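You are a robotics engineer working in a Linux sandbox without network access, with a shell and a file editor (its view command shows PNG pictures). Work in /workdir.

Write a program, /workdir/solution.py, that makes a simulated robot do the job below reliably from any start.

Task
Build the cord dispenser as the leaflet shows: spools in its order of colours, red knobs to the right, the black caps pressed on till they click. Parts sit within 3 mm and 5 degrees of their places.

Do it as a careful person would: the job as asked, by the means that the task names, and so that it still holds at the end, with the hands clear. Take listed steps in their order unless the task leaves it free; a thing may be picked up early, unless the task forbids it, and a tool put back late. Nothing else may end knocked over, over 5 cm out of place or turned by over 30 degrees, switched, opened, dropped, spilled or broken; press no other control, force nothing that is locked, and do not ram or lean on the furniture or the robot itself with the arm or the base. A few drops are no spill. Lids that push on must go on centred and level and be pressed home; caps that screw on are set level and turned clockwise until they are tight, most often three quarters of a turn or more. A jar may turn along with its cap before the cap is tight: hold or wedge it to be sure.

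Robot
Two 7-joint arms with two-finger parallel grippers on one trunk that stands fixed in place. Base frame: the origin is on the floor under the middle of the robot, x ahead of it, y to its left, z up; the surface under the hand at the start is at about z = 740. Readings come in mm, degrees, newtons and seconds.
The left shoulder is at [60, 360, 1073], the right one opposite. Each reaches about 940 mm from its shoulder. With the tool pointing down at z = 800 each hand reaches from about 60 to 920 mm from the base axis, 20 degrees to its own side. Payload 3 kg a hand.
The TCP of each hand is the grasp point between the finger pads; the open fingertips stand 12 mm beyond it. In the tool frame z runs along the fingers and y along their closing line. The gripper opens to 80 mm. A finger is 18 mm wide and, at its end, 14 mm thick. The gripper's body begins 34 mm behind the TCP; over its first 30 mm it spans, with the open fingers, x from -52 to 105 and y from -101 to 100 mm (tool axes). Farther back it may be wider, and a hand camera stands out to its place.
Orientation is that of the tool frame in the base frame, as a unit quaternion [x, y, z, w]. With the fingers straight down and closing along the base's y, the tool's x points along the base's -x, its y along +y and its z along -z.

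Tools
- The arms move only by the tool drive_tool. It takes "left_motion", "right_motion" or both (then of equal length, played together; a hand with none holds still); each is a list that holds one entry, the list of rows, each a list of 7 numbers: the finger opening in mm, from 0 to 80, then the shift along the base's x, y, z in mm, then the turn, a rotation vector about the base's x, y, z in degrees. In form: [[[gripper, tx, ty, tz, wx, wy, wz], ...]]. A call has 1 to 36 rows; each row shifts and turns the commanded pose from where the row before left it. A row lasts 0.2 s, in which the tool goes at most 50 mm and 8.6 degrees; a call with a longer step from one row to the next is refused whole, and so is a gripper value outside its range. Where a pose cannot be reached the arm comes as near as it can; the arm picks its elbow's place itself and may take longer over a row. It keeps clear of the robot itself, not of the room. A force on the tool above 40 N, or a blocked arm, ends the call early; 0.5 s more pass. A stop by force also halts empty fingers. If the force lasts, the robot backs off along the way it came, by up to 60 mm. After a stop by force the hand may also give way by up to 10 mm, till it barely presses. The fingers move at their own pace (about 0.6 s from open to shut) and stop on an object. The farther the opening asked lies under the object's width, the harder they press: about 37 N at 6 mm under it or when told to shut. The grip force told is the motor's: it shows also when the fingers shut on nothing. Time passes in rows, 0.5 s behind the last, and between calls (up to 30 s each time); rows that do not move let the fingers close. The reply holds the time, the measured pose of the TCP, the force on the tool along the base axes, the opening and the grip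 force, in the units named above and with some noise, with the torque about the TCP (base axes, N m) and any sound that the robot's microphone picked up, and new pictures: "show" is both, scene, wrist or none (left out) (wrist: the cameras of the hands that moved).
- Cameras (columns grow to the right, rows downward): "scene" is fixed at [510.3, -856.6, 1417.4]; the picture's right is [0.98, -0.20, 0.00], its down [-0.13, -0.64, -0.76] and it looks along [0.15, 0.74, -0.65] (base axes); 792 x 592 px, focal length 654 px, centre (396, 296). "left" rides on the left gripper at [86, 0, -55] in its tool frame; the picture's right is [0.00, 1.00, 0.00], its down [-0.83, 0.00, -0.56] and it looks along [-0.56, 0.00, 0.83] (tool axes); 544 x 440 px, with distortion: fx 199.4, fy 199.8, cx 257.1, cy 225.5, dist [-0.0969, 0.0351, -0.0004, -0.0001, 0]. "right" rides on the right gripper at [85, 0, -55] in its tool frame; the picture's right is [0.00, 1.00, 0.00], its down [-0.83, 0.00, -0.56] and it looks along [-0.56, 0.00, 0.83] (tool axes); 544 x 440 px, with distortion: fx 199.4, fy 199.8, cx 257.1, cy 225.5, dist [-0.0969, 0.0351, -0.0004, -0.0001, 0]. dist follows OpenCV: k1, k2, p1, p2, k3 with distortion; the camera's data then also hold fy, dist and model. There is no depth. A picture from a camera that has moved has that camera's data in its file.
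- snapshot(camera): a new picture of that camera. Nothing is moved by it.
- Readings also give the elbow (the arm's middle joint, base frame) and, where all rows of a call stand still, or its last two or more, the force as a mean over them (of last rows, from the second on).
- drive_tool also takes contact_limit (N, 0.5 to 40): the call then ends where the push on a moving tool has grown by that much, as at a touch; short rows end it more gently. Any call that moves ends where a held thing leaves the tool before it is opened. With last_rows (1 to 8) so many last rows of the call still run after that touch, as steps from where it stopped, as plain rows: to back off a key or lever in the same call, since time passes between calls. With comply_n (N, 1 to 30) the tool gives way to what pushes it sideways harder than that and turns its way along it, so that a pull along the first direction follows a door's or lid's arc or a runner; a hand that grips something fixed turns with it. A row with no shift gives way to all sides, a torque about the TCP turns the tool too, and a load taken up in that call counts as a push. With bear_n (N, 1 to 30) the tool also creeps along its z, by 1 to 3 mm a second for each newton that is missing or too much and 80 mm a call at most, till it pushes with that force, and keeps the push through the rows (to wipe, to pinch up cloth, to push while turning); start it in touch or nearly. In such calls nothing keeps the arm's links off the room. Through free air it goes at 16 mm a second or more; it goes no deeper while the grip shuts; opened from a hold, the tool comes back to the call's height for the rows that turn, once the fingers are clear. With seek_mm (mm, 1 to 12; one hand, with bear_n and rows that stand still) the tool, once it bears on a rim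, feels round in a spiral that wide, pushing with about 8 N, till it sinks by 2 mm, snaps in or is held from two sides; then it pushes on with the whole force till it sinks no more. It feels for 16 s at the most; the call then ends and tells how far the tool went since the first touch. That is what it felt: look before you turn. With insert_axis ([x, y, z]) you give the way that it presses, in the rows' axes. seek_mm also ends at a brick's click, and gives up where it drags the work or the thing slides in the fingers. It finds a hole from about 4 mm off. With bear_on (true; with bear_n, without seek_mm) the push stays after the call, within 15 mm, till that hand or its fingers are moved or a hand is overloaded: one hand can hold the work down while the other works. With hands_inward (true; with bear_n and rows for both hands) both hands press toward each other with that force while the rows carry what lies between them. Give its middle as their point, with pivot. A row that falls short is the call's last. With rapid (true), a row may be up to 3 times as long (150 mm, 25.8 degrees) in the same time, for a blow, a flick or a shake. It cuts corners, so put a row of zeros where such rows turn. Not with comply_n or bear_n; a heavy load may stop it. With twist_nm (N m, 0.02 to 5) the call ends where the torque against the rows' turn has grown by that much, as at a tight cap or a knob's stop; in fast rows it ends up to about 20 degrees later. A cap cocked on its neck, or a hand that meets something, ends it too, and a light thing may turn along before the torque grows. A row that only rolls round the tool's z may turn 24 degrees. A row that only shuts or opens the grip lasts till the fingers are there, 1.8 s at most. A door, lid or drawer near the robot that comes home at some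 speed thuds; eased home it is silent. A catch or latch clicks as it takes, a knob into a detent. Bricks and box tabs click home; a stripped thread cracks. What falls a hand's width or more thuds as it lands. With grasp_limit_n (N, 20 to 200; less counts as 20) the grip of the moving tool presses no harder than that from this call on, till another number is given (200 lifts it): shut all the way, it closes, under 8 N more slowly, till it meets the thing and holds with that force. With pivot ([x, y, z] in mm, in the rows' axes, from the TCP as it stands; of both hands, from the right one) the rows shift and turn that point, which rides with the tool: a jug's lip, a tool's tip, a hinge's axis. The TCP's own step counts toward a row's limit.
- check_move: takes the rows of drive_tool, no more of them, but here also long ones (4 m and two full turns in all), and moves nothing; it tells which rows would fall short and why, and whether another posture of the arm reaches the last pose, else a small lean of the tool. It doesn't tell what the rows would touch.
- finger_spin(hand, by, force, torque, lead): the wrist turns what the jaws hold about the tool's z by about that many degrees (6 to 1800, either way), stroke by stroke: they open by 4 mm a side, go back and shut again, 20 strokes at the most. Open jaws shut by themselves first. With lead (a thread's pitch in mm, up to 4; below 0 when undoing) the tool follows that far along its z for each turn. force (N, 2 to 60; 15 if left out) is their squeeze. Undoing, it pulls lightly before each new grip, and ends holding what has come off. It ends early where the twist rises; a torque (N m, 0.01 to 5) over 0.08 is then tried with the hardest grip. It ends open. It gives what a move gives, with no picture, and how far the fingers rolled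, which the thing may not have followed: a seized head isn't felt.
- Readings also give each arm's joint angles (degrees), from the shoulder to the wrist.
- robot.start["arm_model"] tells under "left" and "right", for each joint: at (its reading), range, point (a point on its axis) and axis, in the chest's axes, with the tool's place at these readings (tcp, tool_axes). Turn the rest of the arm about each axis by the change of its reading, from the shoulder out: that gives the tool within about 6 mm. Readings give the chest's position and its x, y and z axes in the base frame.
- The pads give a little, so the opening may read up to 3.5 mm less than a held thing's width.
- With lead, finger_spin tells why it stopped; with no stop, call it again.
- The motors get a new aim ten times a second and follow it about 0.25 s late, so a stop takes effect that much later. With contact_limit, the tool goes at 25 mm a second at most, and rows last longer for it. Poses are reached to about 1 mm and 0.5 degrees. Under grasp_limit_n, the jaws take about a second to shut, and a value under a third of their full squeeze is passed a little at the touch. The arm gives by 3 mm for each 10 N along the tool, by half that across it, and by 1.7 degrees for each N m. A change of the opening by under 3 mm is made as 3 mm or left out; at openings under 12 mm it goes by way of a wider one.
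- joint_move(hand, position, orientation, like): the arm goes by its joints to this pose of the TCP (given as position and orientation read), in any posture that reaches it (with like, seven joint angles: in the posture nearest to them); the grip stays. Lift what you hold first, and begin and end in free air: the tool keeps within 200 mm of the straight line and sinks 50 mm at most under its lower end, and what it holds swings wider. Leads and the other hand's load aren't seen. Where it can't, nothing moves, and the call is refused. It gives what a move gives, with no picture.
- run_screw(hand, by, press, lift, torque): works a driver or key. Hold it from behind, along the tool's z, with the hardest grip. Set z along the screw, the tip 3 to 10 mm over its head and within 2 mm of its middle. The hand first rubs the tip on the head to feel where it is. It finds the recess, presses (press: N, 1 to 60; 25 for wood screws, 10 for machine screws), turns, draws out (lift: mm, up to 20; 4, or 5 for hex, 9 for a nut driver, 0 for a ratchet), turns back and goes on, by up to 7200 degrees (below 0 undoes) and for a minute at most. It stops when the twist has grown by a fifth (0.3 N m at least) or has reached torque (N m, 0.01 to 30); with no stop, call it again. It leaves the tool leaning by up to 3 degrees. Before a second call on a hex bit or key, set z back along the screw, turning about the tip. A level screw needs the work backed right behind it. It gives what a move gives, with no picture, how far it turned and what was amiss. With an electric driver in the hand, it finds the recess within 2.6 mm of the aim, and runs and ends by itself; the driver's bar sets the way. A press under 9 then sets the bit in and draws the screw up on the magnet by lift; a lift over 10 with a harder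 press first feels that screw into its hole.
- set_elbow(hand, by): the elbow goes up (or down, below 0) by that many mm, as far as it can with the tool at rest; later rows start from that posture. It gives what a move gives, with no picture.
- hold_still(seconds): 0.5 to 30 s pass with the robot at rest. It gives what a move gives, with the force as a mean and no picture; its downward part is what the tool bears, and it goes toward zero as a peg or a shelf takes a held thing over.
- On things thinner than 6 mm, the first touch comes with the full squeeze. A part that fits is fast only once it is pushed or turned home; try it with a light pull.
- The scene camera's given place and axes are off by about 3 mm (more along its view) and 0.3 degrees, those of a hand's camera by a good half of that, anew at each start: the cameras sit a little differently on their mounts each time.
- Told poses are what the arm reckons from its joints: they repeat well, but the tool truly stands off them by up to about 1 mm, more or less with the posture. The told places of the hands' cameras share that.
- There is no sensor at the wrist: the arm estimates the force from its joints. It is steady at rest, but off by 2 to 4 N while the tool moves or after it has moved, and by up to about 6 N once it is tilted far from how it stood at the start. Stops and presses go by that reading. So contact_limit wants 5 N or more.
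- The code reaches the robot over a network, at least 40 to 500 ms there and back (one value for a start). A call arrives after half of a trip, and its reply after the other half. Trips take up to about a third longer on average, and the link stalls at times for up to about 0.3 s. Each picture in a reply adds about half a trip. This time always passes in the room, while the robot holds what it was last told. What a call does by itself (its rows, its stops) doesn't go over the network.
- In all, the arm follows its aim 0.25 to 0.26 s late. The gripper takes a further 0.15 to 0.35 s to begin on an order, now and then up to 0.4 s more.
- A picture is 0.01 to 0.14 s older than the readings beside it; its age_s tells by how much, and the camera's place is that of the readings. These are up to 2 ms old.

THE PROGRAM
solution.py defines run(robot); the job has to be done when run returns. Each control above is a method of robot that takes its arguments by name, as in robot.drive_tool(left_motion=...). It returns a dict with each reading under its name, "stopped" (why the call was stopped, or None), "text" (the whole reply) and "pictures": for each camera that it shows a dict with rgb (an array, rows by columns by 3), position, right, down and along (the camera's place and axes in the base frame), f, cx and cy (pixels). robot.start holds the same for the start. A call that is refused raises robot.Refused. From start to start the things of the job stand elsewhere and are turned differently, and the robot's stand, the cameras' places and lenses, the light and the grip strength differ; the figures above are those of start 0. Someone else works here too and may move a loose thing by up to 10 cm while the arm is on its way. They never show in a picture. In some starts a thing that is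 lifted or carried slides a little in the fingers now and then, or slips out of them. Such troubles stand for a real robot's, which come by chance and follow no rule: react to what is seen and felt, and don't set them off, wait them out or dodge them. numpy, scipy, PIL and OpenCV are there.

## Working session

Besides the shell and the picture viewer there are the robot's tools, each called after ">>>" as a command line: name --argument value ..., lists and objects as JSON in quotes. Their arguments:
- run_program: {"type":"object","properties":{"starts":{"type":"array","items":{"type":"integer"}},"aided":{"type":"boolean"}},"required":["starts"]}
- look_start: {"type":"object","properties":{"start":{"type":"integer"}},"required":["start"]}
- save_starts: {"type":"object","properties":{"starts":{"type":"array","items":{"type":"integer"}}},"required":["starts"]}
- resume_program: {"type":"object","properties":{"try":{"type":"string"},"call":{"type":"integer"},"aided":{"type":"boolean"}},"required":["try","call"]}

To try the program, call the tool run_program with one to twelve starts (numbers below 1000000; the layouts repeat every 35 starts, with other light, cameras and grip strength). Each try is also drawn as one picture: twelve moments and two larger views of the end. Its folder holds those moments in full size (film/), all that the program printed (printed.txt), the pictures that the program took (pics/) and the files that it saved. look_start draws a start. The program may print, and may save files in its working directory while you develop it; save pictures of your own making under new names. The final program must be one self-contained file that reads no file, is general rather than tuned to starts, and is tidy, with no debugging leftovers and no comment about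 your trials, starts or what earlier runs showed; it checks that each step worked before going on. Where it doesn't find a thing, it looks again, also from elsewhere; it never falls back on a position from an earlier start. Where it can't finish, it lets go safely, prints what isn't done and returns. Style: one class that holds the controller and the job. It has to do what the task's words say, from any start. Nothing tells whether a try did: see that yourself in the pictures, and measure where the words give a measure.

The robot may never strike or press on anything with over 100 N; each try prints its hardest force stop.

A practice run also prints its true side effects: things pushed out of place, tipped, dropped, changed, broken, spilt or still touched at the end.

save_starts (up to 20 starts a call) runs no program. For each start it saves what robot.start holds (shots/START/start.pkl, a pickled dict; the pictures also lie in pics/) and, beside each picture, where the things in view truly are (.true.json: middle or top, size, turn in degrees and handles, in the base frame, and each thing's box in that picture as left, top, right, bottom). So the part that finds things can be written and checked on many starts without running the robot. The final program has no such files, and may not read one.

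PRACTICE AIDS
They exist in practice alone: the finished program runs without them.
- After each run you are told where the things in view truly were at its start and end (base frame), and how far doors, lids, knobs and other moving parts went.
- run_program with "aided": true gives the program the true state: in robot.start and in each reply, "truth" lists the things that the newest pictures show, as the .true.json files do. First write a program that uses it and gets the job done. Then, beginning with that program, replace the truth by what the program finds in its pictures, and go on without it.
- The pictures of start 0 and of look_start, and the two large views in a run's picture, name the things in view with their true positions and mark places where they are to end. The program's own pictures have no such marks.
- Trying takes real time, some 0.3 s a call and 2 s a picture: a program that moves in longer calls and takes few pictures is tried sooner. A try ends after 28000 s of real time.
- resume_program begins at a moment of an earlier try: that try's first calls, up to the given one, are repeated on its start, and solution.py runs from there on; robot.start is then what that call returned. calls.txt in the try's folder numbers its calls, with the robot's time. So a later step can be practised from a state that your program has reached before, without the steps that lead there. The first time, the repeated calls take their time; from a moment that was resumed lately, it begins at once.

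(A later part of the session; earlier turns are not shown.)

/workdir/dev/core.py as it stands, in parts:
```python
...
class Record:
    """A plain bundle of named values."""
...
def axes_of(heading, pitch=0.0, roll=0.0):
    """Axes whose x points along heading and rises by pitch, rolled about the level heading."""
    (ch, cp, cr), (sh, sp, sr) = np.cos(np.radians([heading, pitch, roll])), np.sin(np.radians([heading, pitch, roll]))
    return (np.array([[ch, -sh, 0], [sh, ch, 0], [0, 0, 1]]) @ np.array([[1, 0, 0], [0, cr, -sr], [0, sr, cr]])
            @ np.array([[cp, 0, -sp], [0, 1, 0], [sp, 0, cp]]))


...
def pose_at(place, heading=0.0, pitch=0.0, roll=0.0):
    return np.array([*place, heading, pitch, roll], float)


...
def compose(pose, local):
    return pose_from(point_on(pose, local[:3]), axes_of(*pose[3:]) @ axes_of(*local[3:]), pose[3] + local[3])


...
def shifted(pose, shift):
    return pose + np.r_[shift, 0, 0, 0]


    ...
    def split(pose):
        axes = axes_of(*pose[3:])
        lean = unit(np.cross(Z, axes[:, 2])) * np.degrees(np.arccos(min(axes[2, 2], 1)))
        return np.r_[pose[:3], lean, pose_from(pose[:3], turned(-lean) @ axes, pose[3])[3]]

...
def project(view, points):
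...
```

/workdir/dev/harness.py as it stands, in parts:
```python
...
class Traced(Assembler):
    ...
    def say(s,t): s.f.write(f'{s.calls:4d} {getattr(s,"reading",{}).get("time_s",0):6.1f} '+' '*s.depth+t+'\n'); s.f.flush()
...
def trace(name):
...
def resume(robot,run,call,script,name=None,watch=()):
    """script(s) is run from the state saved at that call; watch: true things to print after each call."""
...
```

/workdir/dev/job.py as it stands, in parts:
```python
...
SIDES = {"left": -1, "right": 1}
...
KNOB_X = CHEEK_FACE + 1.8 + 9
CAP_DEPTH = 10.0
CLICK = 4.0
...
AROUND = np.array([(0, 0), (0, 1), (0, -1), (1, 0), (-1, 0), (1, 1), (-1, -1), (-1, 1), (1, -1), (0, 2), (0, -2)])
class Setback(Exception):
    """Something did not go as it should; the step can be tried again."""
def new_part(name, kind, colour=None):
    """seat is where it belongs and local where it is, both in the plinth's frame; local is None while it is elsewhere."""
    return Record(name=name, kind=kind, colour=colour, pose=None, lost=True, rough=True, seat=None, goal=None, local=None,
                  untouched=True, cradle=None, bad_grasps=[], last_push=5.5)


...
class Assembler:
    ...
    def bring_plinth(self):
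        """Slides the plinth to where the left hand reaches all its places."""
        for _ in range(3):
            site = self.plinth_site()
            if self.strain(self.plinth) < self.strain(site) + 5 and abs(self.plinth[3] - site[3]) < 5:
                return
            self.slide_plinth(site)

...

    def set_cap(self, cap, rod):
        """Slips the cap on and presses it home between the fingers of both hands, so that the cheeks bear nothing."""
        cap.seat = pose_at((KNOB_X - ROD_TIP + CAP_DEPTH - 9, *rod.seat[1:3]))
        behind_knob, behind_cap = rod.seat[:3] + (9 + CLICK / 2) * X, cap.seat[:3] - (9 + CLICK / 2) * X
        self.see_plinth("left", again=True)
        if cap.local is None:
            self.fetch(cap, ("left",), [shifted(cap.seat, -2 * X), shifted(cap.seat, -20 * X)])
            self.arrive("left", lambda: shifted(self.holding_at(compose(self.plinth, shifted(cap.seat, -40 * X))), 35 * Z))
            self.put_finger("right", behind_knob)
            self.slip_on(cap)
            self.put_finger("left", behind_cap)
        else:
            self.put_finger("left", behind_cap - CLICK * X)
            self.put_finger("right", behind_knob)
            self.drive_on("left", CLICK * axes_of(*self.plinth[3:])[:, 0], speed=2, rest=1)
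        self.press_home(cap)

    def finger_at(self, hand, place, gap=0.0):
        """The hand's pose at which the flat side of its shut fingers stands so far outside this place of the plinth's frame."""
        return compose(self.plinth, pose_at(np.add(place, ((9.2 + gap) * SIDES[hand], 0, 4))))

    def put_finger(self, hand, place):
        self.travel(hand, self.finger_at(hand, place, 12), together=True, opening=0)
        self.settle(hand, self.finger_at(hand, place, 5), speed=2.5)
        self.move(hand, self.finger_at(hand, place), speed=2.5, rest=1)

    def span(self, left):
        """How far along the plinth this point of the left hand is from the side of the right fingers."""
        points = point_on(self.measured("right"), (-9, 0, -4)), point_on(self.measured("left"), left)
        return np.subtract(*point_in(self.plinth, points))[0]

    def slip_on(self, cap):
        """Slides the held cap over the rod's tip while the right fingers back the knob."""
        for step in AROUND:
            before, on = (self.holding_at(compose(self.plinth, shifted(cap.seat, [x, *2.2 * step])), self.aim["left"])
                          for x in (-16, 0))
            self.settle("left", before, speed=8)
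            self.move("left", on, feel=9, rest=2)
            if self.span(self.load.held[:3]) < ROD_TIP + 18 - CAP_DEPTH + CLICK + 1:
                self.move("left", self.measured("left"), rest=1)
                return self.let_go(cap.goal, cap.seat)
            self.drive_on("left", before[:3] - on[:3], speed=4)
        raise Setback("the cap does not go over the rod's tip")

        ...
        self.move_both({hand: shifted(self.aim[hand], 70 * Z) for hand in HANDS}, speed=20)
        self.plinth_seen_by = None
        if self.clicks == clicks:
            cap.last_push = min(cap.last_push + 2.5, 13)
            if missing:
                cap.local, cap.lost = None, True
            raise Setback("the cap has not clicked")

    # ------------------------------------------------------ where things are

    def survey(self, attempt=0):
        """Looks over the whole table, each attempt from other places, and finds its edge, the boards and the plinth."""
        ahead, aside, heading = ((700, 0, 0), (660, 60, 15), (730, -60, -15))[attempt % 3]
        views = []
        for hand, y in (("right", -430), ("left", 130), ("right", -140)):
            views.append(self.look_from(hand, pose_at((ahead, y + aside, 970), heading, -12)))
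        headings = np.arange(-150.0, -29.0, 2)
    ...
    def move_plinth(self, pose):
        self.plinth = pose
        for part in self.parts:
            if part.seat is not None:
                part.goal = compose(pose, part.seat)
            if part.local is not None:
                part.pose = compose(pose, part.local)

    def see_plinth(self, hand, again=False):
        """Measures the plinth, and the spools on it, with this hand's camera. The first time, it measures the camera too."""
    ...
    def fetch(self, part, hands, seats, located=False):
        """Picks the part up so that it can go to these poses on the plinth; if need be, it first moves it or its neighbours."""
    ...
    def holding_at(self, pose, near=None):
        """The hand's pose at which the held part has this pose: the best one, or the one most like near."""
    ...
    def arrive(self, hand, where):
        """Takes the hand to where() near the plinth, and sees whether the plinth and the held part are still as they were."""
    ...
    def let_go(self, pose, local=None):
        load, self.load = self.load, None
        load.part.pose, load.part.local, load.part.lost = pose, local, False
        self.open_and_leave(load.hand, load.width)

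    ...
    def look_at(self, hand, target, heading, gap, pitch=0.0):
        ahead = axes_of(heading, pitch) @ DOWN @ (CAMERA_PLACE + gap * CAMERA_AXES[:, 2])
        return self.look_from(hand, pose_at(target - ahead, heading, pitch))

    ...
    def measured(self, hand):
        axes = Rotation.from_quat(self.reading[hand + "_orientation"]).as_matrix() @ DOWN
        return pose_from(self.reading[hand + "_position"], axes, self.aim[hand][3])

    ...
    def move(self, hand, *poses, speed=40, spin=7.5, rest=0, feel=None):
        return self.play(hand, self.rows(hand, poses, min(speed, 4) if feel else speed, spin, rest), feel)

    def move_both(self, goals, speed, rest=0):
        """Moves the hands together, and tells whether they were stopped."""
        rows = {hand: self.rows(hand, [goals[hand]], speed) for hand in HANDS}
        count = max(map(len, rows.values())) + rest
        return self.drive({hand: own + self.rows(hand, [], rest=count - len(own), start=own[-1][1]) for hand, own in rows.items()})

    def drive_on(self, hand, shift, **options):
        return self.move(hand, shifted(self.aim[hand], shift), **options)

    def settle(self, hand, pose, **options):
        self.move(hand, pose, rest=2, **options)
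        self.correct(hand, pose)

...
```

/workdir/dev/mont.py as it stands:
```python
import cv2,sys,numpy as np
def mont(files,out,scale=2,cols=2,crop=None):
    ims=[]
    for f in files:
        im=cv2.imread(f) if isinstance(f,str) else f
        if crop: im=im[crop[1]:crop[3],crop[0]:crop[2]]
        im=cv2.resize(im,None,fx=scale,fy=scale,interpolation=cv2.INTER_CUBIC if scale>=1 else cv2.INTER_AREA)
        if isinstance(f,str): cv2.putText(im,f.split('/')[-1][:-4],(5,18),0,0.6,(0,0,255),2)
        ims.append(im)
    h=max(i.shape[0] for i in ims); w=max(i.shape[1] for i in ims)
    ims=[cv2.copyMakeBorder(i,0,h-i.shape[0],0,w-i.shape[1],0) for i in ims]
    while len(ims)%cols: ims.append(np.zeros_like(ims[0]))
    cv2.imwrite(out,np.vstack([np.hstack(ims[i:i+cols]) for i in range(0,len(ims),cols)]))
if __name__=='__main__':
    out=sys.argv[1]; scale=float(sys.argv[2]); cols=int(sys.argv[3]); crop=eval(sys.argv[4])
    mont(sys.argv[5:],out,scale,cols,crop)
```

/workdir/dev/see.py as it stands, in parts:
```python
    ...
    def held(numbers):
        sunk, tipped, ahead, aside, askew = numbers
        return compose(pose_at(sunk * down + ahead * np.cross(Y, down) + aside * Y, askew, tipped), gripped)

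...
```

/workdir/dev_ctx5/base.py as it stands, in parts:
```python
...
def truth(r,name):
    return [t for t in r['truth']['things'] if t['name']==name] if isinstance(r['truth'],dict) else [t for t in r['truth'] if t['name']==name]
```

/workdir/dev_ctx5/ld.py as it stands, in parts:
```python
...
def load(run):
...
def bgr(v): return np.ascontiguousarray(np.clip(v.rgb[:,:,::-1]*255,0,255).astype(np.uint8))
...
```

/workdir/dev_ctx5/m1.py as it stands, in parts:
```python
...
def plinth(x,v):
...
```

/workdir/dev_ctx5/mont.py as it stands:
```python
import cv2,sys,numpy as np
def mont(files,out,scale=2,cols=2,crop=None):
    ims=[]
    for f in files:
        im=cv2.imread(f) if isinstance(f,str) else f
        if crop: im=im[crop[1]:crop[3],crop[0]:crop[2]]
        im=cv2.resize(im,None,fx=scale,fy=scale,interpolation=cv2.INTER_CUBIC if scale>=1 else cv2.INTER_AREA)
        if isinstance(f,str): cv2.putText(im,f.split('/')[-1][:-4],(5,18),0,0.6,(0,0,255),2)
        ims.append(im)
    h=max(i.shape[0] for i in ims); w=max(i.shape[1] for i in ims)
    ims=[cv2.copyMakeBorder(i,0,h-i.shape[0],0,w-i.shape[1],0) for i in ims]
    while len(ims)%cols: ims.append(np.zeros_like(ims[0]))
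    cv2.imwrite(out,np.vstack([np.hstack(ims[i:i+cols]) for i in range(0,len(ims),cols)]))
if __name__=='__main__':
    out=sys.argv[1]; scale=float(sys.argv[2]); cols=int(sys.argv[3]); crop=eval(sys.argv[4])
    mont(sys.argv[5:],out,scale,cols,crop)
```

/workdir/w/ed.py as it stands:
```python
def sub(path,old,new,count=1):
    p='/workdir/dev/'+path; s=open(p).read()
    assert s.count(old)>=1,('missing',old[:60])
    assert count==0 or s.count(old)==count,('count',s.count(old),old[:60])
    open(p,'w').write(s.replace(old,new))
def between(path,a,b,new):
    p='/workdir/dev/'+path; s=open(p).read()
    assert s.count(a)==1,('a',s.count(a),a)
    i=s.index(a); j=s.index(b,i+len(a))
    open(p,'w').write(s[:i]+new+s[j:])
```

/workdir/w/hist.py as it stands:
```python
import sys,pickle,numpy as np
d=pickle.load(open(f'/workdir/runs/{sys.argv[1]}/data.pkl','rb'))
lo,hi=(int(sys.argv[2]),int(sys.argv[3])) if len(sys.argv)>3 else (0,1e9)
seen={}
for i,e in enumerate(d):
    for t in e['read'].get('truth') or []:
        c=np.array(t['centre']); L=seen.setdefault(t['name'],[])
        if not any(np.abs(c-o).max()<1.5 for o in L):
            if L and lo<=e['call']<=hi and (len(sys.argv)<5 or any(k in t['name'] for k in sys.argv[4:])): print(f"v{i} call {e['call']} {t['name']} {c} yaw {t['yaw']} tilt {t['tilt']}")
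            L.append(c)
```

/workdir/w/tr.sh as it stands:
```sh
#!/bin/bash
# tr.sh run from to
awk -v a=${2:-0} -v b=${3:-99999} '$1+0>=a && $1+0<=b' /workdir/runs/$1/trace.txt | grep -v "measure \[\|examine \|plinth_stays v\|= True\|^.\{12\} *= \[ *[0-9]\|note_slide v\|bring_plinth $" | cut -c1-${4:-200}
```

```bash
cd /workdir; w/tr.sh 039_start9 366 420 210 | grep -v "put_finger\|see_plinth" | cut -c1-190 | head -70
```

```text
 366 1079.7   =  held-gripped [0. 0. 0. 0. 0. 0.] true-est [-1.8 -0.1 -1.8] yaw -178.0 tilt 90
 370 1088.3  slip_on first cap
 372 1093.7   span 189.4 F [0.0, 1.1, 0.6] [0.3, 0.8, 0.7]
 373 1094.9   let_go [658.8  74.2 782.9 -89.3   0.    0. ] [-89.2 -28.   13.9   0.    0.    0. ]
 380 1108.3  press_home first cap
 381 1109.8   span 201.2 F [-0.1, 8.6, 1.3] [0.2, -6.4, 1.6]
 382 1111.1   span 201.1 F [0.0, 13.4, 2.2] [-0.7, -11.3, 2.5]
 383 1112.5   span 200.5 F [-0.8, 19.2, 4.1] [-0.2, -15.6, 2.9]
 384 1113.9   span 200.3 F [-1.0, 23.1, 6.2] [-1.2, -20.0, 3.7]
 385 1115.6   span 200.3 F [-0.7, 27.3, 8.4] [-0.1, -25.4, 4.1]
 386 1117.0   span 200.2 F [-0.5, 31.3, 10.6] [0.2, -29.5, 4.4]
 387 1118.4     left [660.2  94.5 789.  -88.4  -0.5  -0.2] F [-1.1, 4.5, 0.7] w 0.0 right [ 661.9 -124.3  786.9  -90.2    0.6    0. ] F [-0.2, -2.7, 2.5] w 0.0 stopped in row 2 (left hand): 
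 387 1118.4   span 200.9 F [-1.1, 4.5, 0.7] [-0.2, -2.7, 2.5]
 389 1121.8   SETBACK the cap has not clicked
 389 1121.8 recover 
 391 1124.2 set_cap first cap first rod
 394 1133.1   = [v148 v149] plinth [688.  -14.4 769.  -89.1] true-est [-0.   0.4  0.1] red [-45.7 -28.   14.5   0. ] orange [  0.3 -28.   14.5   0. ] yellow [ 45.4 -28.   14.5   0. ] green [
 395 1138.2     left [658.2 110.4 788.1 -89.   -0.2   0.1] F [-0.6, 1.1, -0.5] w 0.0  ['heard: thud, thud']
 403 1152.6  press_home first cap
 404 1154.1   span 195.8 F [-0.2, 0.2, -0.5] [-0.2, 0.8, -1.1]
 405 1155.5   span 191.0 F [-1.0, 1.5, -0.7] [0.3, -0.8, -0.6]
 406 1156.9   span 188.2 F [-0.7, 1.3, -0.6] [0.5, -3.7, -0.6]
 408 1160.2   SETBACK the cap has not clicked
 408 1160.2 recover 
 410 1162.7 set_cap first cap first rod
 413 1171.6   = [v150 v151] plinth [687.9 -13.8 769.  -89.2] true-est [0.1 0.8 0.2] red [-45.7 -28.   14.5   0. ] orange [  0.4 -28.   14.5   0. ] yellow [ 45.2 -28.   14.5   0. ] green [-46
 413 1171.6  fetch first cap [left] [[-91.2 -28.   13.9   0.    0.    0. ] [-109.2  -28.    13.9    0.     0.     0. ]]
 413 1171.6   locate first cap
 416 1180.3     facing_bore left [698.9 133.2 752.4  73.1 -35.9   0. ]
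 417 1182.8    =  [698.9 133.2 752.4 253.1  35.9   0. ] true-est [ 3.8 -4.6  7.9] yaw -178.0 tilt 90
 417 1182.8   make_room first cap
 417 1182.8    locate second cap
 419 1190.6     survey 0
```

```bash
cd /workdir; python3 - <<'E'
import glob,re
for f in sorted(glob.glob('/workdir/runs/03[3569]*/trace.txt')):
    L=open(f).read().split('\n'); out=[]
    for i,l in enumerate(L):
        if ' press_home' in l:
            j=i+1; last=None; spans=[]
            while ' span ' in L[j] or 'left [' in L[j]:
                m=re.search(r'span ([\d.]+) F \[(.*?)\] \[(.*?)\]',L[j])
                if m: spans.append((float(m[1]),float(m[2].split(',')[1]),float(m[2].split(',')[2])))
                j+=1
            txt=' '.join(L[i:j+1]); k=max(range(len(spans)),key=lambda k:spans[k][1])
            out.append(f"{spans[k][1]:.0f}N z{spans[k][2]:.0f} {spans[k][0]:.0f}>{spans[-1][0]:.0f}{' STOP' if 'stopped' in txt else ''}{' NOCLICK' if 'SETBACK' in txt else ''}")
    if out: print(f.split('/')[-2],' | '.join(out))
E
```

```text
033_start10 32N z7 196>196 | 28N z4 196>196
033_start11 22N z3 195>195 | 26N z5 195>195
033_start12 15N z3 196>196 | 22N z7 196>196
033_start4 31N z7 196>196 | 30N z5 196>196 STOP
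033_start5 22N z2 196>196 | 24N z3 196>196
033_start8 29N z5 195>195 | 22N z6 196>196
033_start9 21N z0 195>195 | 23N z4 195>195
036_start26 14N z4 199>195 | 37N z10 200>200 STOP NOCLICK | 31N z5 194>194
039_start1 19N z7 196>196 | 23N z7 196>196
039_start22 16N z3 195>195 | 20N z4 195>195
039_start5 21N z2 196>196 | 23N z4 196>196
039_start9 31N z11 200>201 STOP NOCLICK | 2N z-1 191>188 NOCLICK | 24N z3 195>195
```

```bash
cd /workdir/w; python3 hist.py 039_start9 360 420 cap rod; cat > q.py <<'E'
import sys; sys.path.insert(0,'/workdir/dev')
from ld import *
d=load('039_start9')
ims=[bgr(d[i]['v']) for i in (148,149)]
cv2.imwrite('o.png',np.hstack(ims))
E
python3 q.py; sed -n '383,396p' ../runs/039_start9/calls.txt | cut -c1-260
```

```text
v147 call 366 rod cap [658. 116. 816.] yaw -178.0 tilt 90
v148 call 393 spool rod [660. -21. 782.] yaw -179.0 tilt 90
v148 call 393 rod cap [659.  76. 781.] yaw 156.0 tilt 99
v150 call 412 rod cap [466. 135.   9.] yaw -79.0 tilt 0
383 1112.5 s drive_tool
384 1113.9 s drive_tool
385 1115.6 s drive_tool
386 1117.0 s drive_tool
387 1118.4 s drive_tool
388 1120.0 s drive_tool
389 1121.8 s drive_tool
390 1123.0 s drive_tool
391 1124.2 s drive_tool
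392 1127.5 s drive_tool
393 1129.7 s drive_tool
394 1133.1 s drive_tool
395 1138.2 s drive_tool
396 1140.0 s drive_tool
```

View /workdir/w/o.png

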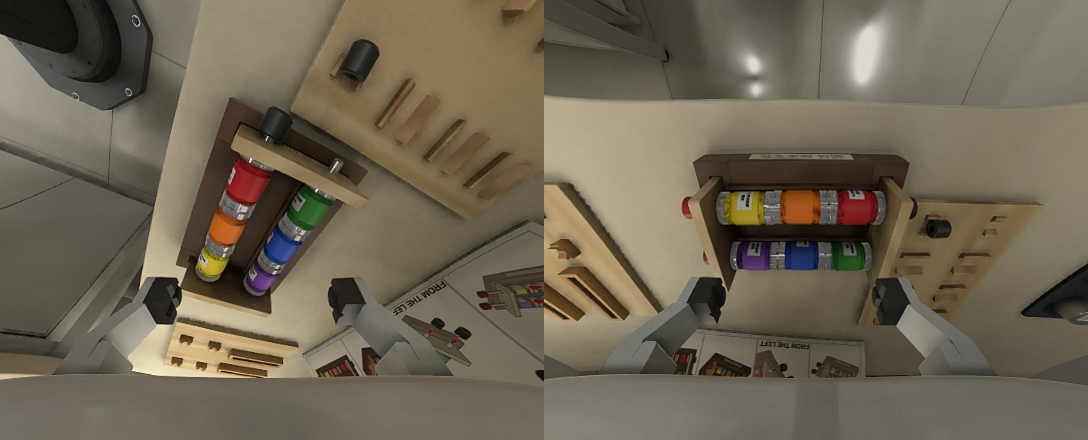

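```bash
cd /workdir; python3 - <<'E'
import glob,re
for f in sorted(glob.glob('/workdir/runs/03[369]*/trace.txt')):
    L=open(f).read().split('\n')
    for i,l in enumerate(L):
        if ' press_home' in l:
            j=i+1; spans=[]
            while ' span ' in L[j] or 'left [' in L[j]:
                m=re.search(r'span ([\d.]+) F \[(.*?)\] \[(.*?)\]',L[j])
                if m: a=[float(x) for x in m[2].split(',')]; b=[float(x) for x in m[3].split(',')]; spans.append(f'{float(m[1])-190:.1f}:{a[0]:.0f},{a[1]:.0f},{a[2]:.0f}')
                j+=1
            slip=[x for x in L[max(i-6,0):i] if ' span ' in x]
            print(f.split('/')[-2][:3]+f.split('/')[-2][9:],slip and slip[-1].split()[3],' '.join(spans))
E
```

```text
03310 189.3 7.2:2,3,-3 7.0:-0,8,-2 6.8:-2,12,-0 6.8:-3,18,2 6.6:-3,22,3 6.6:-3,26,4 6.1:-6,32,7
03310 189.0 7.3:2,3,-2 7.3:1,7,-1 7.1:2,13,1 7.0:1,17,2 6.9:1,21,2 6.6:0,24,4 5.6:2,28,4
03311 189.3 6.8:0,4,0 6.8:-0,10,1 6.6:0,14,2 6.5:-0,19,2 5.4:-0,22,3
03311 189.2 6.8:-2,4,-2 6.6:-4,10,1 6.6:-3,14,1 6.5:-4,18,2 6.4:-3,21,4 5.4:-3,26,5
03312 190.7 11.5:-2,4,0 11.2:-1,8,2 10.6:-1,14,3 5.8:-1,15,3
03312 189.6 7.4:-0,3,0 7.2:-1,7,2 7.1:-2,13,4 7.0:-3,17,5 6.0:-3,22,7
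0334 189.3 7.0:1,4,0 6.8:1,8,1 6.8:-0,14,4 6.9:1,17,4 7.0:-1,22,5 6.8:-0,27,6 5.7:-1,31,7
0334 189.7 7.1:2,3,-1 6.9:2,7,-0 6.9:-1,14,2 6.8:-1,18,3 6.7:-1,21,3 6.6:0,25,4 6.5:1,30,5 6.3:-0,4,0
0335 189.2 7.1:1,3,-0 6.9:-0,8,0 7.2:-1,12,1 6.9:-0,18,2 6.0:1,22,2
0335 189.1 7.2:-1,2,-2 7.5:-2,6,-1 7.5:-1,10,0 7.3:-3,17,2 7.2:-1,20,2 6.1:-2,24,3
0338 190.4 7.2:-1,2,0 6.8:-1,8,2 6.7:-4,12,3 6.6:-4,17,3 6.6:-4,21,4 6.3:-5,27,5 5.4:-5,29,5
0338 188.9 7.1:-0,2,0 7.0:-1,7,2 6.8:-1,11,3 6.7:0,14,3 6.6:-1,20,6 5.5:0,22,6
0339 188.5 6.1:-0,3,-2 5.8:-0,8,-1 5.7:-1,13,0 5.5:0,16,-1 4.8:-2,21,0
0339 188.9 6.2:0,2,-1 6.0:-0,6,0 5.9:-1,11,1 5.8:0,15,1 5.6:-1,19,2 4.8:-2,23,4
03626 190.8 10.5:-1,6,2 10.1:0,11,3 9.3:1,14,4 4.7:1,14,5
03626 190.5 10.5:-1,7,2 10.4:-1,10,3 10.3:1,14,4 10.2:-1,20,6 10.0:0,22,7 9.9:-0,28,8 9.8:-2,37,10 10.3:-2,4,3
03626 [] 5.7:-0,5,2 6.0:-1,7,3 5.9:-1,12,3 5.8:-3,17,4 5.8:-3,21,5 5.7:-3,26,6 4.3:-3,31,5
0391 189.4 7.2:-0,1,2 6.9:-0,6,2 6.6:-2,11,3 6.6:-4,15,4 6.0:-4,19,7
0391 189.5 7.0:1,1,3 6.8:0,6,2 6.9:-0,10,3 6.7:-2,16,6 6.5:-0,19,6 5.6:2,23,7
03922 189.7 6.8:0,3,-2 6.6:1,6,-1 6.3:1,12,2 5.2:1,16,3
03922 189.3 6.9:2,2,-1 6.8:1,7,-0 6.2:0,12,1 6.2:-0,16,4 5.2:1,20,4
0395 189.6 7.6:1,4,-1 7.5:1,9,-0 7.3:-0,13,0 7.2:0,18,1 6.1:-1,21,2
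0395 189.1 7.3:-0,2,-2 7.1:-1,7,-1 7.0:-0,11,-0 7.0:-0,14,0 6.8:-4,20,4 6.1:-2,23,4
0399 189.4 11.2:-0,9,1 11.1:0,13,2 10.5:-1,19,4 10.3:-1,23,6 10.3:-1,27,8 10.2:-0,31,11 10.9:-1,4,1
0399 [] 5.8:-0,0,-0 1.0:-1,2,-1 -1.8:-1,1,-1
0399 189.7 6.3:1,2,-0 6.1:-1,7,-0 5.9:-2,12,0 5.8:-1,15,1 5.7:-2,20,2 4.9:-0,24,3
```

```bash
cd /workdir; w/tr.sh 039_start9 355 372 200 | cut -c1-170; cat > solution.py <<'E'
import sys
sys.path.insert(0,'/workdir/dev')
import harness
from harness import *
RUN,CALL='039_start9',370
def script(s):
    e=[e for e in pickle.load(open(f'/workdir/runs/{RUN}/data.pkl','rb')) if e['call']<=CALL][-1]
    cap=s.caps[0]; s.move_plinth(e['plinth']); s.calls=CALL
    s.load=Record(hand='left',part=cap,width=20,origin=cap.pose,gripped=e['load']['gripped'],held=e['load']['held'])
    for h in HANDS: s.aim[h][3]=-90; s.aim[h]=s.measured(h); s.opening[h]=0
    s.loud=True; s.watch_cam='left'
    s.slip_on(cap)
    s.loud=False
    for t in (0,60): s.look_at('left',cap.goal[:3],s.plinth[3]+t,110)
    s.say(str(s.truth['rod cap']))
def run(robot):
    old=harness.state
    def st(run,call,name=None):
        o=old(run,call,name); o.calls=call; return o
    harness.state=st
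    harness.resume(robot,RUN,CALL,script,watch=('cap','rod'))
E
```

```text
 355 1047.2    = [v140 v141] plinth [687.6 -13.6 768.2 -89.3] true-est [ 0.4 -0.4  0.3] red [-45.  -28.   14.5   0. ] orange [  0.7 -28.   14.5   0. ] yellow [ 46.  -28. 
 355 1047.2 set_cap first cap first rod
 355 1047.2  see_plinth left
 356 1052.0     OFF right aim [ 520. -500. 1000.    0.    0.    0.] by [-0.2  2.2 -1.3 -0.1 -0.1 -0.1] j [ -2.  -6. -14. 137.  -2.  49. -15.] 
 358 1059.1   = [v142 v143] plinth [687.9 -14.6 769.  -89.3] true-est [0.1 0.6 0.3] red [-45.7 -28.   14.5   0. ] orange [  0.2 -28.   14.5   0. ] yellow [ 45.4 -28.   14
 358 1059.1  fetch first cap [left] [[-91.2 -28.   13.9   0.    0.    0. ] [-109.2  -28.    13.9    0.     0.     0. ]]
 358 1059.1   locate first cap
 360 1066.2     facing_bore left [695.7 219.5 762.5 -88.5   0.    0. ]
 361 1068.6        OFF left aim [695.7 221.7 823.6 -88.5   8.    0. ] by [ 2.2 -0.7  1.4  0.1  0.   0.1] j [ 16.  37.  -5. 104.  17.  38. -90.] 
 361 1068.6    =  [695.7 219.5 762.5 -88.5   0.    0. ] true-est [-0.5  0.3 -1.5] yaw 178.0 tilt 90
 361 1068.6   close_on first cap plan(left [-1.   0.   8.3  0.   0.   0. ] at [695.7 220.5 770.8 -88.5   0.    0. ] cost 1)
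 364 1075.2    =  w 18.9
 365 1076.6   = left
 366 1079.7   =  held-gripped [0. 0. 0. 0. 0. 0.] true-est [-1.8 -0.1 -1.8] yaw -178.0 tilt 90
 366 1079.7  put_finger right [ 99.8 -28.   13.9]
 370 1088.3  slip_on first cap
 372 1093.7   span 189.4 F [0.0, 1.1, 0.6] [0.3, 0.8, 0.7]
```

>>> resume_program --try "039_start9" --call 370 --aided true

```text
start 9: the program ran to its end; ended at 1112 s after 16 calls; force stops 0; side effects: none; picture: runs/040_start9/film.png
truly, at the start (base frame, mm): dispenser plinth middle [756.0, -63.0, 757.0], turned -98.0 degrees; dispenser cheek middle [834.0, -325.0, 781.0], turned -88.0 degrees; dispenser cheek middle [837.0, -405.0, 781.0], turned -88.0 degrees; cherry cord spool middle [817.0, 130.0, 765.0], turned 0.0 degrees; tangerine cord spool middle [755.0, 210.0, 765.0], turned 0.0 degrees; canary cord spool middle [879.0, 130.0, 765.0], turned 0.0 degrees; fern cord spool middle [755.0, 130.0, 765.0], turned 0.0 degrees; cobalt cord spool middle [879.0, 210.0, 765.0], turned 0.0 degrees; iris cord spool middle [817.0, 210.0, 765.0], turned 0.0 degrees; spool rod middle [685.0, -372.0, 767.0], turned -178.0 degrees; spool rod middle [740.0, -370.0, 767.0], turned -178.0 degrees; rod cap middle [694.0, 210.0, 761.0], turned 180.0 degrees; rod cap middle [694.0, 130.0, 761.0], turned 180.0 degrees; rod board middle [780.0, -367.0, 753.0], turned -88.0 degrees; spool pack middle [672.0, 425.0, 759.0], turned -95.0 degrees; spool board middle [790.0, 170.0, 749.0], turned -90.0 degrees
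truly, at the end (base frame, mm): dispenser plinth middle [687.0, -14.0, 757.0], turned -89.0 degrees; dispenser cheek middle [689.0, -89.0, 782.0], turned -89.0 degrees; dispenser cheek middle [686.0, 61.0, 782.0], turned -89.0 degrees; cherry cord spool middle [659.0, 31.0, 783.0], turned 1.0 degrees; tangerine cord spool middle [659.0, -15.0, 782.0], turned 1.0 degrees; canary cord spool middle [660.0, -60.0, 782.0], turned 1.0 degrees; fern cord spool middle [715.0, 33.0, 782.0], turned 1.0 degrees; cobalt cord spool middle [715.0, -13.0, 782.0], turned -179.0 degrees; iris cord spool middle [717.0, -59.0, 782.0], turned 1.0 degrees; spool rod middle [660.0, -21.0, 782.0], turned -179.0 degrees; spool rod middle [716.0, -17.0, 782.0], turned -179.0 degrees; rod cap middle [658.0, 77.0, 780.0], turned 155.0 degrees; rod cap middle [695.0, 136.0, 761.0], turned -178.0 degrees; spool board middle [790.0, 170.0, 749.0], turned -90.0 degrees; calculator middle [400.0, -580.0, 810.0], turned 174.0 degrees; rubber stamp middle [430.0, -700.0, 839.0], turned -172.0 degrees
worst 55.5 far 1 spool rod [2.7 0.9 0.2] 0; rod cap [-2.3  0.6 -1.8] 26 []
```

```bash
cd /workdir; cut -c1-170 runs/040_start9/trace.txt | head -22; cd w; cat > q.py <<'E'
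import sys; sys.path.insert(0,'/workdir/dev')
from ld import *
d=load('040_start9'); ims=[]
for e in d:
    v=e['v']; uv=project(v,np.array([658,72,782.])); ims.append(cv2.resize(cv2.getRectSubPix(bgr(v),(110,110),tuple(uv)),None,fx=4,fy=4,interpolation=cv2.INTER_CUBIC))
cv2.imwrite('o.png',np.hstack(ims))
E
python3 q.py
```

```text
 370 1088.3 slip_on first cap
 371 1090.9    left [658.   91.1 791.6 -89.4   0.    0.5] F [-0.4, 0.5, -0.2] w 18.9  
 371 1090.9       rod [  4 -28  13] 90 [770.0, 794.0] | rod [ 4 28 13] 90 [768.0, 796.0] | cap [-107  -29   13] 90 [771.0, 793.0]
 372 1092.7    left [658.7  90.7 790.9 -89.3  -0.1  -0.2] F [-0.4, 1.6, 0.3] w 18.9  
 372 1092.7       rod [  4 -28  13] 90 [770.0, 794.0] | rod [ 4 28 13] 90 [768.0, 796.0] | cap [-106  -29   12] 90 [771.0, 792.0]
 373 1095.4    left [659.1  74.6 791.4 -89.3  -0.1  -0.2] F [1.1, 1.7, 2.5] w 18.9  
 373 1095.4       rod [  6 -28  13] 90 [770.0, 794.0] | rod [ 4 28 13] 90 [768.0, 796.0] | cap [-90 -28  13] 90 [771.0, 792.0]
 373 1095.4  span 188.7 F [1.1, 1.7, 2.5] [0.8, -0.1, 0.9]
 374 1096.9    left [659.1  74.7 791.4 -89.3  -0.1  -0.2] F [1.0, 1.3, 2.7] w 18.9  
 374 1096.9       rod [  6 -28  13] 90 [770.0, 794.0] | rod [ 4 28 13] 90 [768.0, 796.0] | cap [-91 -28  13] 90 [771.0, 792.0]
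 374 1096.9  let_go [658.8  74.2 782.9 -89.3   0.    0. ] [-89.2 -28.   13.9   0.    0.    0. ]
 375 1100.3     left [658.9  74.5 832.7 -89.3  -0.1  -0.2] F [0.7, 2.5, -0.4] w 29.8  
 375 1100.3        rod [  6 -28  13] 90 [769.0, 795.0] | rod [ 3 28 13] 90 [768.0, 796.0] | cap [-92 -29  11] 105 [765.0, 796.0]
 378 1111.0 [{'name': 'rod cap', 'centre': [658.0, 77.0, 780.0], 'size': [20.0, 20.0, 18.0], 'yaw': 155.0, 'tilt': 105, 'foot_top_z': [765.0, 796.0]}, {'name': 'rod cap',
 378 1111.0 dispenser cheek [1.5 0.7 0.3] 0
 378 1111.0 dispenser cheek [-1.5  0.3  0.3] 0
 378 1111.0 fern cord spool [-0.8  0.8 -0.3] 0
 378 1111.0 cobalt cord spool [-0.5  0.  -0.3] 0
 378 1111.0 iris cord spool [-0.2  1.2 -0.3] 0
 378 1111.0 cherry cord spool [0.2 0.8 0.7] 0
 378 1111.0 tangerine cord spool [ 0.5 -0.  -0.3] 0
 378 1111.0 canary cord spool [-0.2  0.2 -0.3] 0
```

View /workdir/w/o.png

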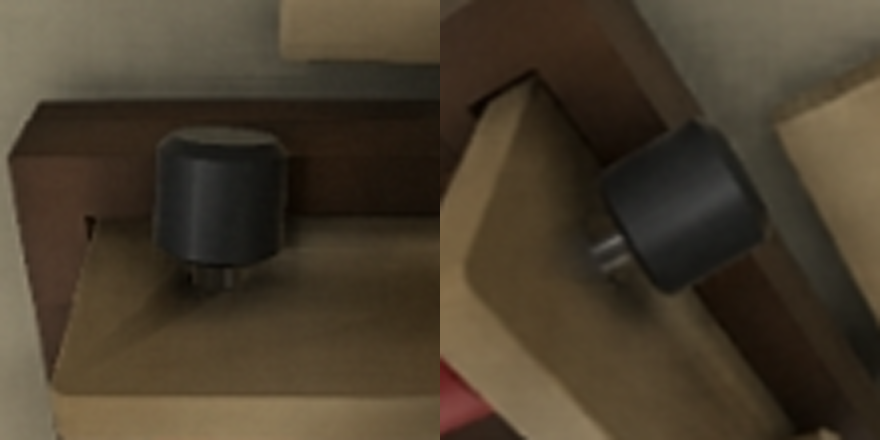

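```bash
cd /workdir/w; cat > e1.py <<'E'
from ed import *
between('job.py','''    def set_cap(self, cap, rod):''','''    def finger_at(''','''    def set_cap(self, cap, rod):
        """Slips the cap on and presses it home between the fingers of both hands, so that the cheeks bear nothing."""
        cap.seat = pose_at((KNOB_X - ROD_TIP + CAP_DEPTH - 9, *rod.seat[1:3]))
        behind_knob, behind_cap = rod.seat[:3] + (9 + CLICK / 2) * X, cap.seat[:3] - (9 + CLICK / 2) * X
        if cap.clicked:
            return
        self.bring_plinth()
        self.see_plinth("left", again=True)
        if cap.local is None:
            self.fetch(cap, ("left",), [shifted(cap.seat, -2 * X), shifted(cap.seat, -20 * X)])
            self.arrive("left", lambda: shifted(self.holding_at(compose(self.plinth, shifted(cap.seat, -40 * X))), 35 * Z))
            self.put_finger("right", behind_knob)
            self.slip_on(cap)
            if not cap.clicked:
                self.put_finger("left", behind_cap)
        else:
            self.put_finger("left", behind_cap - CLICK * X)
            self.put_finger("right", behind_knob)
            self.drive_on("left", CLICK * axes_of(*self.plinth[3:])[:, 0], speed=2, rest=1)
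        self.press_home(cap)

''')
between('job.py','''    def slip_on(self, cap):''','''    # ------------------------------------------------------ where things are''','''    def squeeze(self, cap, line, step):
        """Brings each hand so much nearer to the other, keeping them to their line, and tells whether they were stopped."""
        axis, clicks = axes_of(*self.plinth[3:])[:, 0], self.clicks
        drifts = {hand: (line[hand] - self.measured(hand))[:3] for hand in HANDS}
        common = sum(drifts.values()) @ axis / 2
        try:
            return self.move_both({
                hand: shifted(self.aim[hand], 0.8 * (drift + (common - drift @ axis) * axis) - step * SIDES[hand] * axis)
                for hand, drift in drifts.items()}, speed=15, rest=2)
        finally:
            cap.clicked |= self.clicks > clicks

    def push(self):
        return max(abs(self.reading[hand + "_force"] @ axes_of(*self.plinth[3:])[:, 0]) for hand in HANDS)

    def slip_on(self, cap):
        """Slides the held cap over the rod's tip, as far as it readily goes, while the right fingers back the knob."""
        backing = self.measured("right")
        for step in AROUND:
            before, on = (self.holding_at(compose(self.plinth, shifted(cap.seat, [x, *2.2 * step])), self.aim["left"])
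                          for x in (-16, 0))
            self.settle("left", before, speed=8)
            self.move("left", on, feel=9, rest=2)
            if self.span(self.load.held[:3]) < ROD_TIP + 18 - CAP_DEPTH + CLICK + 1:
                line = {"left": on, "right": backing}
                for _ in range(4):
                    if self.squeeze(cap, line, 2.5) or cap.clicked or self.push() > 11:
                        break
                self.move_both({hand: self.measured(hand) for hand in HANDS}, speed=3, rest=1)
                return self.let_go(cap.goal, cap.seat)
            self.drive_on("left", before[:3] - on[:3], speed=4)
        raise Setback("the cap does not go over the rod's tip")

    def press_home(self, cap):
        """Presses cap and knob toward each other, a little harder each time, until the cap clicks. One that droops is lifted."""
        axis, line = axes_of(*self.plinth[3:])[:, 0], {hand: self.measured(hand) for hand in HANDS}
        length, lifts = ROD_TIP + 9 + 18 - CAP_DEPTH, 0
        missing = stopped = False
        for _ in range(18):
            if cap.clicked or missing or stopped:
                break
            stopped = self.squeeze(cap, line, 2.5 if self.push() < 29 else cap.last_push)
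            excess = self.span((9, 0, -4)) - length
            missing = excess < -6
            if excess > 3 and self.push() > 5 and lifts < 4:
                line["left"], lifts = shifted(line["left"], Z), lifts + 1
        self.move_both({hand: shifted(line[hand], 8 * SIDES[hand] * axis) for hand in HANDS}, speed=4, rest=1)
        self.move_both({hand: shifted(self.aim[hand], 70 * Z) for hand in HANDS}, speed=20)
        self.plinth_seen_by = None
        if not cap.clicked:
            cap.last_push = min(cap.last_push + 2.5, 13)
            if missing:
                cap.local, cap.lost = None, True
            raise Setback("the cap has not clicked")

''')
sub('job.py','bad_grasps=[], last_push=5.5)','bad_grasps=[], clicked=False, last_push=5.5)')
E
python3 e1.py; cd ..; cat > solution.py <<'E'
import sys
sys.path.insert(0,'/workdir/dev')
import harness
from harness import *
RUN,CALL='039_start9',370
def script(s):
    e=[e for e in pickle.load(open(f'/workdir/runs/{RUN}/data.pkl','rb')) if e['call']<=CALL][-1]
    cap=s.caps[0]; cap.clicked=False; s.move_plinth(e['plinth']); s.calls=CALL
    s.load=Record(hand='left',part=cap,width=20,origin=cap.pose,gripped=e['load']['gripped'],held=e['load']['held'])
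    for h in HANDS: s.aim[h][3]=-90; s.aim[h]=s.measured(h); s.opening[h]=0
    s.loud=True; s.watch_cam='left'
    if SQ: s.slip_on(cap)
    else:
        s.loud=False; s.squeeze=lambda *a: True; s.slip_on(cap); del s.squeeze
    s.loud=False
    s.put_finger('left',cap.seat[:3]-11*X)
    s.loud=True
    s.press_home(cap)
SQ=False
def run(robot):
    old=harness.state
    def st(run,call,name=None):
        o=old(run,call,name); o.calls=call; return o
    harness.state=st
    harness.resume(robot,RUN,CALL,script,watch=('cap','cheek'))
E
```

```text
(no output)
```

>>> resume_program --try "039_start9" --call 370 --aided true

```text
start 9: the program ran to its end; ended at 1121 s after 26 calls; force stops 0; side effects: none; picture: runs/041_start9/film.png
truly, at the start (base frame, mm): dispenser plinth middle [756.0, -63.0, 757.0], turned -98.0 degrees; dispenser cheek middle [834.0, -325.0, 781.0], turned -88.0 degrees; dispenser cheek middle [837.0, -405.0, 781.0], turned -88.0 degrees; cherry cord spool middle [817.0, 130.0, 765.0], turned 0.0 degrees; tangerine cord spool middle [755.0, 210.0, 765.0], turned 0.0 degrees; canary cord spool middle [879.0, 130.0, 765.0], turned 0.0 degrees; fern cord spool middle [755.0, 130.0, 765.0], turned 0.0 degrees; cobalt cord spool middle [879.0, 210.0, 765.0], turned 0.0 degrees; iris cord spool middle [817.0, 210.0, 765.0], turned 0.0 degrees; spool rod middle [685.0, -372.0, 767.0], turned -178.0 degrees; spool rod middle [740.0, -370.0, 767.0], turned -178.0 degrees; rod cap middle [694.0, 210.0, 761.0], turned 180.0 degrees; rod cap middle [694.0, 130.0, 761.0], turned 180.0 degrees; rod board middle [780.0, -367.0, 753.0], turned -88.0 degrees; spool pack middle [672.0, 425.0, 759.0], turned -95.0 degrees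; spool board middle [790.0, 170.0, 749.0], turned -90.0 degrees
truly, at the end (base frame, mm): dispenser plinth middle [688.0, -14.0, 757.0], turned -89.0 degrees; dispenser cheek middle [689.0, -89.0, 782.0], turned -89.0 degrees; dispenser cheek middle [687.0, 61.0, 782.0], turned -89.0 degrees; cherry cord spool middle [659.0, 31.0, 783.0], turned 1.0 degrees; tangerine cord spool middle [659.0, -15.0, 783.0], turned 1.0 degrees; canary cord spool middle [660.0, -60.0, 782.0], turned 1.0 degrees; fern cord spool middle [715.0, 33.0, 782.0], turned 3.0 degrees; cobalt cord spool middle [715.0, -13.0, 782.0], turned -179.0 degrees; iris cord spool middle [717.0, -59.0, 783.0], turned 1.0 degrees; spool rod middle [660.0, -18.0, 782.0], turned -179.0 degrees; spool rod middle [716.0, -17.0, 782.0], turned -179.0 degrees; rod cap middle [658.0, 75.0, 782.0], turned -179.0 degrees; rod cap middle [695.0, 136.0, 761.0], turned -178.0 degrees; spool board middle [790.0, 170.0, 749.0], turned -90.0 degrees; rod board middle [780.0, -367.0, 753.0], turned -88.0 degrees; clasp tin middle [848.0, 425.0, 756.0], turned -90.0 degrees
worst 56.4 far 1  []
```

```bash
cd /workdir; sed -n '/press_home/,/dispenser cheek/p' runs/041_start9/trace.txt | cut -c13-190 | head -32; sed -i 's/^SQ=False/SQ=True/' solution.py
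```

```text
press_home first cap
   left [659.1  92.8 786.7 -89.2   0.2  -0. ] F [0.2, 4.2, 0.6] w 0.0 right [ 661.4 -121.3  786.3  -89.4    0.     0.2] F [0.1, -2.1, 0.0] w 0.0  
      cheek [74  0 13] 0 [752.0, 813.0] | cheek [-76   0  13] 0 [752.0, 813.0] | cap [-90 -29  13] 90 [768.0, 795.0]
 span 196.1 F [0.2, 4.2, 0.6] [0.1, -2.1, 0.0]
   left [659.1  92.6 786.7 -89.    0.    0. ] F [0.1, 8.0, 1.1] w 0.0 right [ 662.2 -121.1  786.9  -89.4    0.1    0.2] F [-0.2, -5.8, -0.1] w 0.0  
      cheek [74  0 13] 0 [752.0, 813.0] | cheek [-76   0  13] 0 [752.0, 813.0] | cap [-90 -29  13] 90 [768.0, 795.0]
 span 195.7 F [0.1, 8.0, 1.1] [-0.2, -5.8, -0.1]
   left [659.1  92.5 786.8 -88.9  -0.1  -0.1] F [-0.1, 13.0, 1.8] w 0.0 right [ 661.7 -121.1  786.4  -89.5    0.2    0.2] F [-1.5, -11.7, 1.3] w 0.0  
      cheek [74  0 13] 0 [752.0, 813.0] | cheek [-76   0  13] 0 [752.0, 813.0] | cap [-90 -29  13] 90 [768.0, 795.0]
 span 195.6 F [-0.1, 13.0, 1.8] [-1.5, -11.7, 1.3]
   left [659.1  92.4 786.8 -88.7  -0.2  -0.1] F [-0.2, 17.8, 2.4] w 0.0 right [ 661.8 -121.1  786.5  -89.5    0.2    0.1] F [-2.6, -15.1, 2.2] w 0.0  
      cheek [74  0 13] 0 [752.0, 813.0] | cheek [-76   0  13] 0 [752.0, 813.0] | cap [-90 -29  13] 90 [768.0, 795.0]
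 span 195.6 F [-0.2, 17.8, 2.4] [-2.6, -15.1, 2.2]
   left [659.   91.6 786.9 -88.7  -0.2  -0.1] F [-1.8, 21.5, 5.2] w 0.0 right [ 662.  -120.9  786.6  -89.7    0.4    0.1] F [-3.8, -21.5, 3.2] w 0.0  ['heard: snap']
      cheek [74  0 13] 0 [752.0, 813.0] | cheek [-76   0  13] 0 [752.0, 813.0] | cap [-89 -29  13] 90 [769.0, 795.0]
 span 194.6 F [-1.8, 21.5, 5.2] [-3.8, -21.5, 3.2]
   left [658.8 102.6 786.6 -89.1   0.2  -0. ] F [-0.5, 2.3, 0.7] w 0.0 right [ 661.5 -131.5  787.   -89.4    0.     0.2] F [0.7, 0.2, -0.6] w 0.0  
      cheek [74  0 13] 0 [752.0, 813.0] | cheek [-76   0  13] 0 [752.0, 813.0] | cap [-90 -29  13] 90 [769.0, 795.0]
   left [658.3 102.5 857.1 -89.1   0.2  -0. ] F [-0.6, 0.3, -1.5] w 0.0 right [ 661.2 -131.6  856.8  -89.2    0.     0.3] F [1.4, -0.4, 0.9] w 0.0  
      cheek [74  0 13] 0 [752.0, 813.0] | cheek [-76   0  13] 0 [752.0, 813.0] | cap [-90 -29  13] 90 [769.0, 795.0]
dispenser cheek [ 1.5 -0.3  0.3] 0
```

>>> resume_program --try "039_start9" --call 370 --aided true

```text
start 9: the program ran to its end; ended at 1132 s after 39 calls; force stops 0; side effects: none; picture: runs/042_start9/film.png
truly, at the start (base frame, mm): dispenser plinth middle [756.0, -63.0, 757.0], turned -98.0 degrees; dispenser cheek middle [834.0, -325.0, 781.0], turned -88.0 degrees; dispenser cheek middle [837.0, -405.0, 781.0], turned -88.0 degrees; cherry cord spool middle [817.0, 130.0, 765.0], turned 0.0 degrees; tangerine cord spool middle [755.0, 210.0, 765.0], turned 0.0 degrees; canary cord spool middle [879.0, 130.0, 765.0], turned 0.0 degrees; fern cord spool middle [755.0, 130.0, 765.0], turned 0.0 degrees; cobalt cord spool middle [879.0, 210.0, 765.0], turned 0.0 degrees; iris cord spool middle [817.0, 210.0, 765.0], turned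 0.0 degrees; spool rod middle [685.0, -372.0, 767.0], turned -178.0 degrees; spool rod middle [740.0, -370.0, 767.0], turned -178.0 degrees; rod cap middle [694.0, 210.0, 761.0], turned 180.0 degrees; rod cap middle [694.0, 130.0, 761.0], turned 180.0 degrees; rod board middle [780.0, -367.0, 753.0], turned -88.0 degrees; spool pack middle [672.0, 425.0, 759.0], turned -95.0 degrees; spool board middle [790.0, 170.0, 749.0], turned -90.0 degrees
truly, at the end (base frame, mm): dispenser plinth middle [687.0, -14.0, 757.0], turned -89.0 degrees; dispenser cheek middle [689.0, -88.0, 782.0], turned -89.0 degrees; dispenser cheek middle [686.0, 61.0, 782.0], turned -89.0 degrees; cherry cord spool middle [658.0, 31.0, 783.0], turned 1.0 degrees; tangerine cord spool middle [659.0, -15.0, 782.0], turned 1.0 degrees; canary cord spool middle [660.0, -60.0, 782.0], turned 1.0 degrees; fern cord spool middle [714.0, 32.0, 782.0], turned 1.0 degrees; cobalt cord spool middle [715.0, -13.0, 783.0], turned -179.0 degrees; iris cord spool middle [717.0, -59.0, 782.0], turned 1.0 degrees; spool rod middle [659.0, -18.0, 782.0], turned -179.0 degrees; spool rod middle [715.0, -17.0, 782.0], turned -179.0 degrees; rod cap middle [657.0, 75.0, 782.0], turned -179.0 degrees; rod cap middle [695.0, 136.0, 761.0], turned -178.0 degrees; spool board middle [790.0, 170.0, 749.0], turned -90.0 degrees; rod board middle [780.0, -367.0, 753.0], turned -88.0 degrees; leaflet middle [1054.0, -103.0, 873.0], turned -97.0 degrees
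worst 56.4 far 1  []
```

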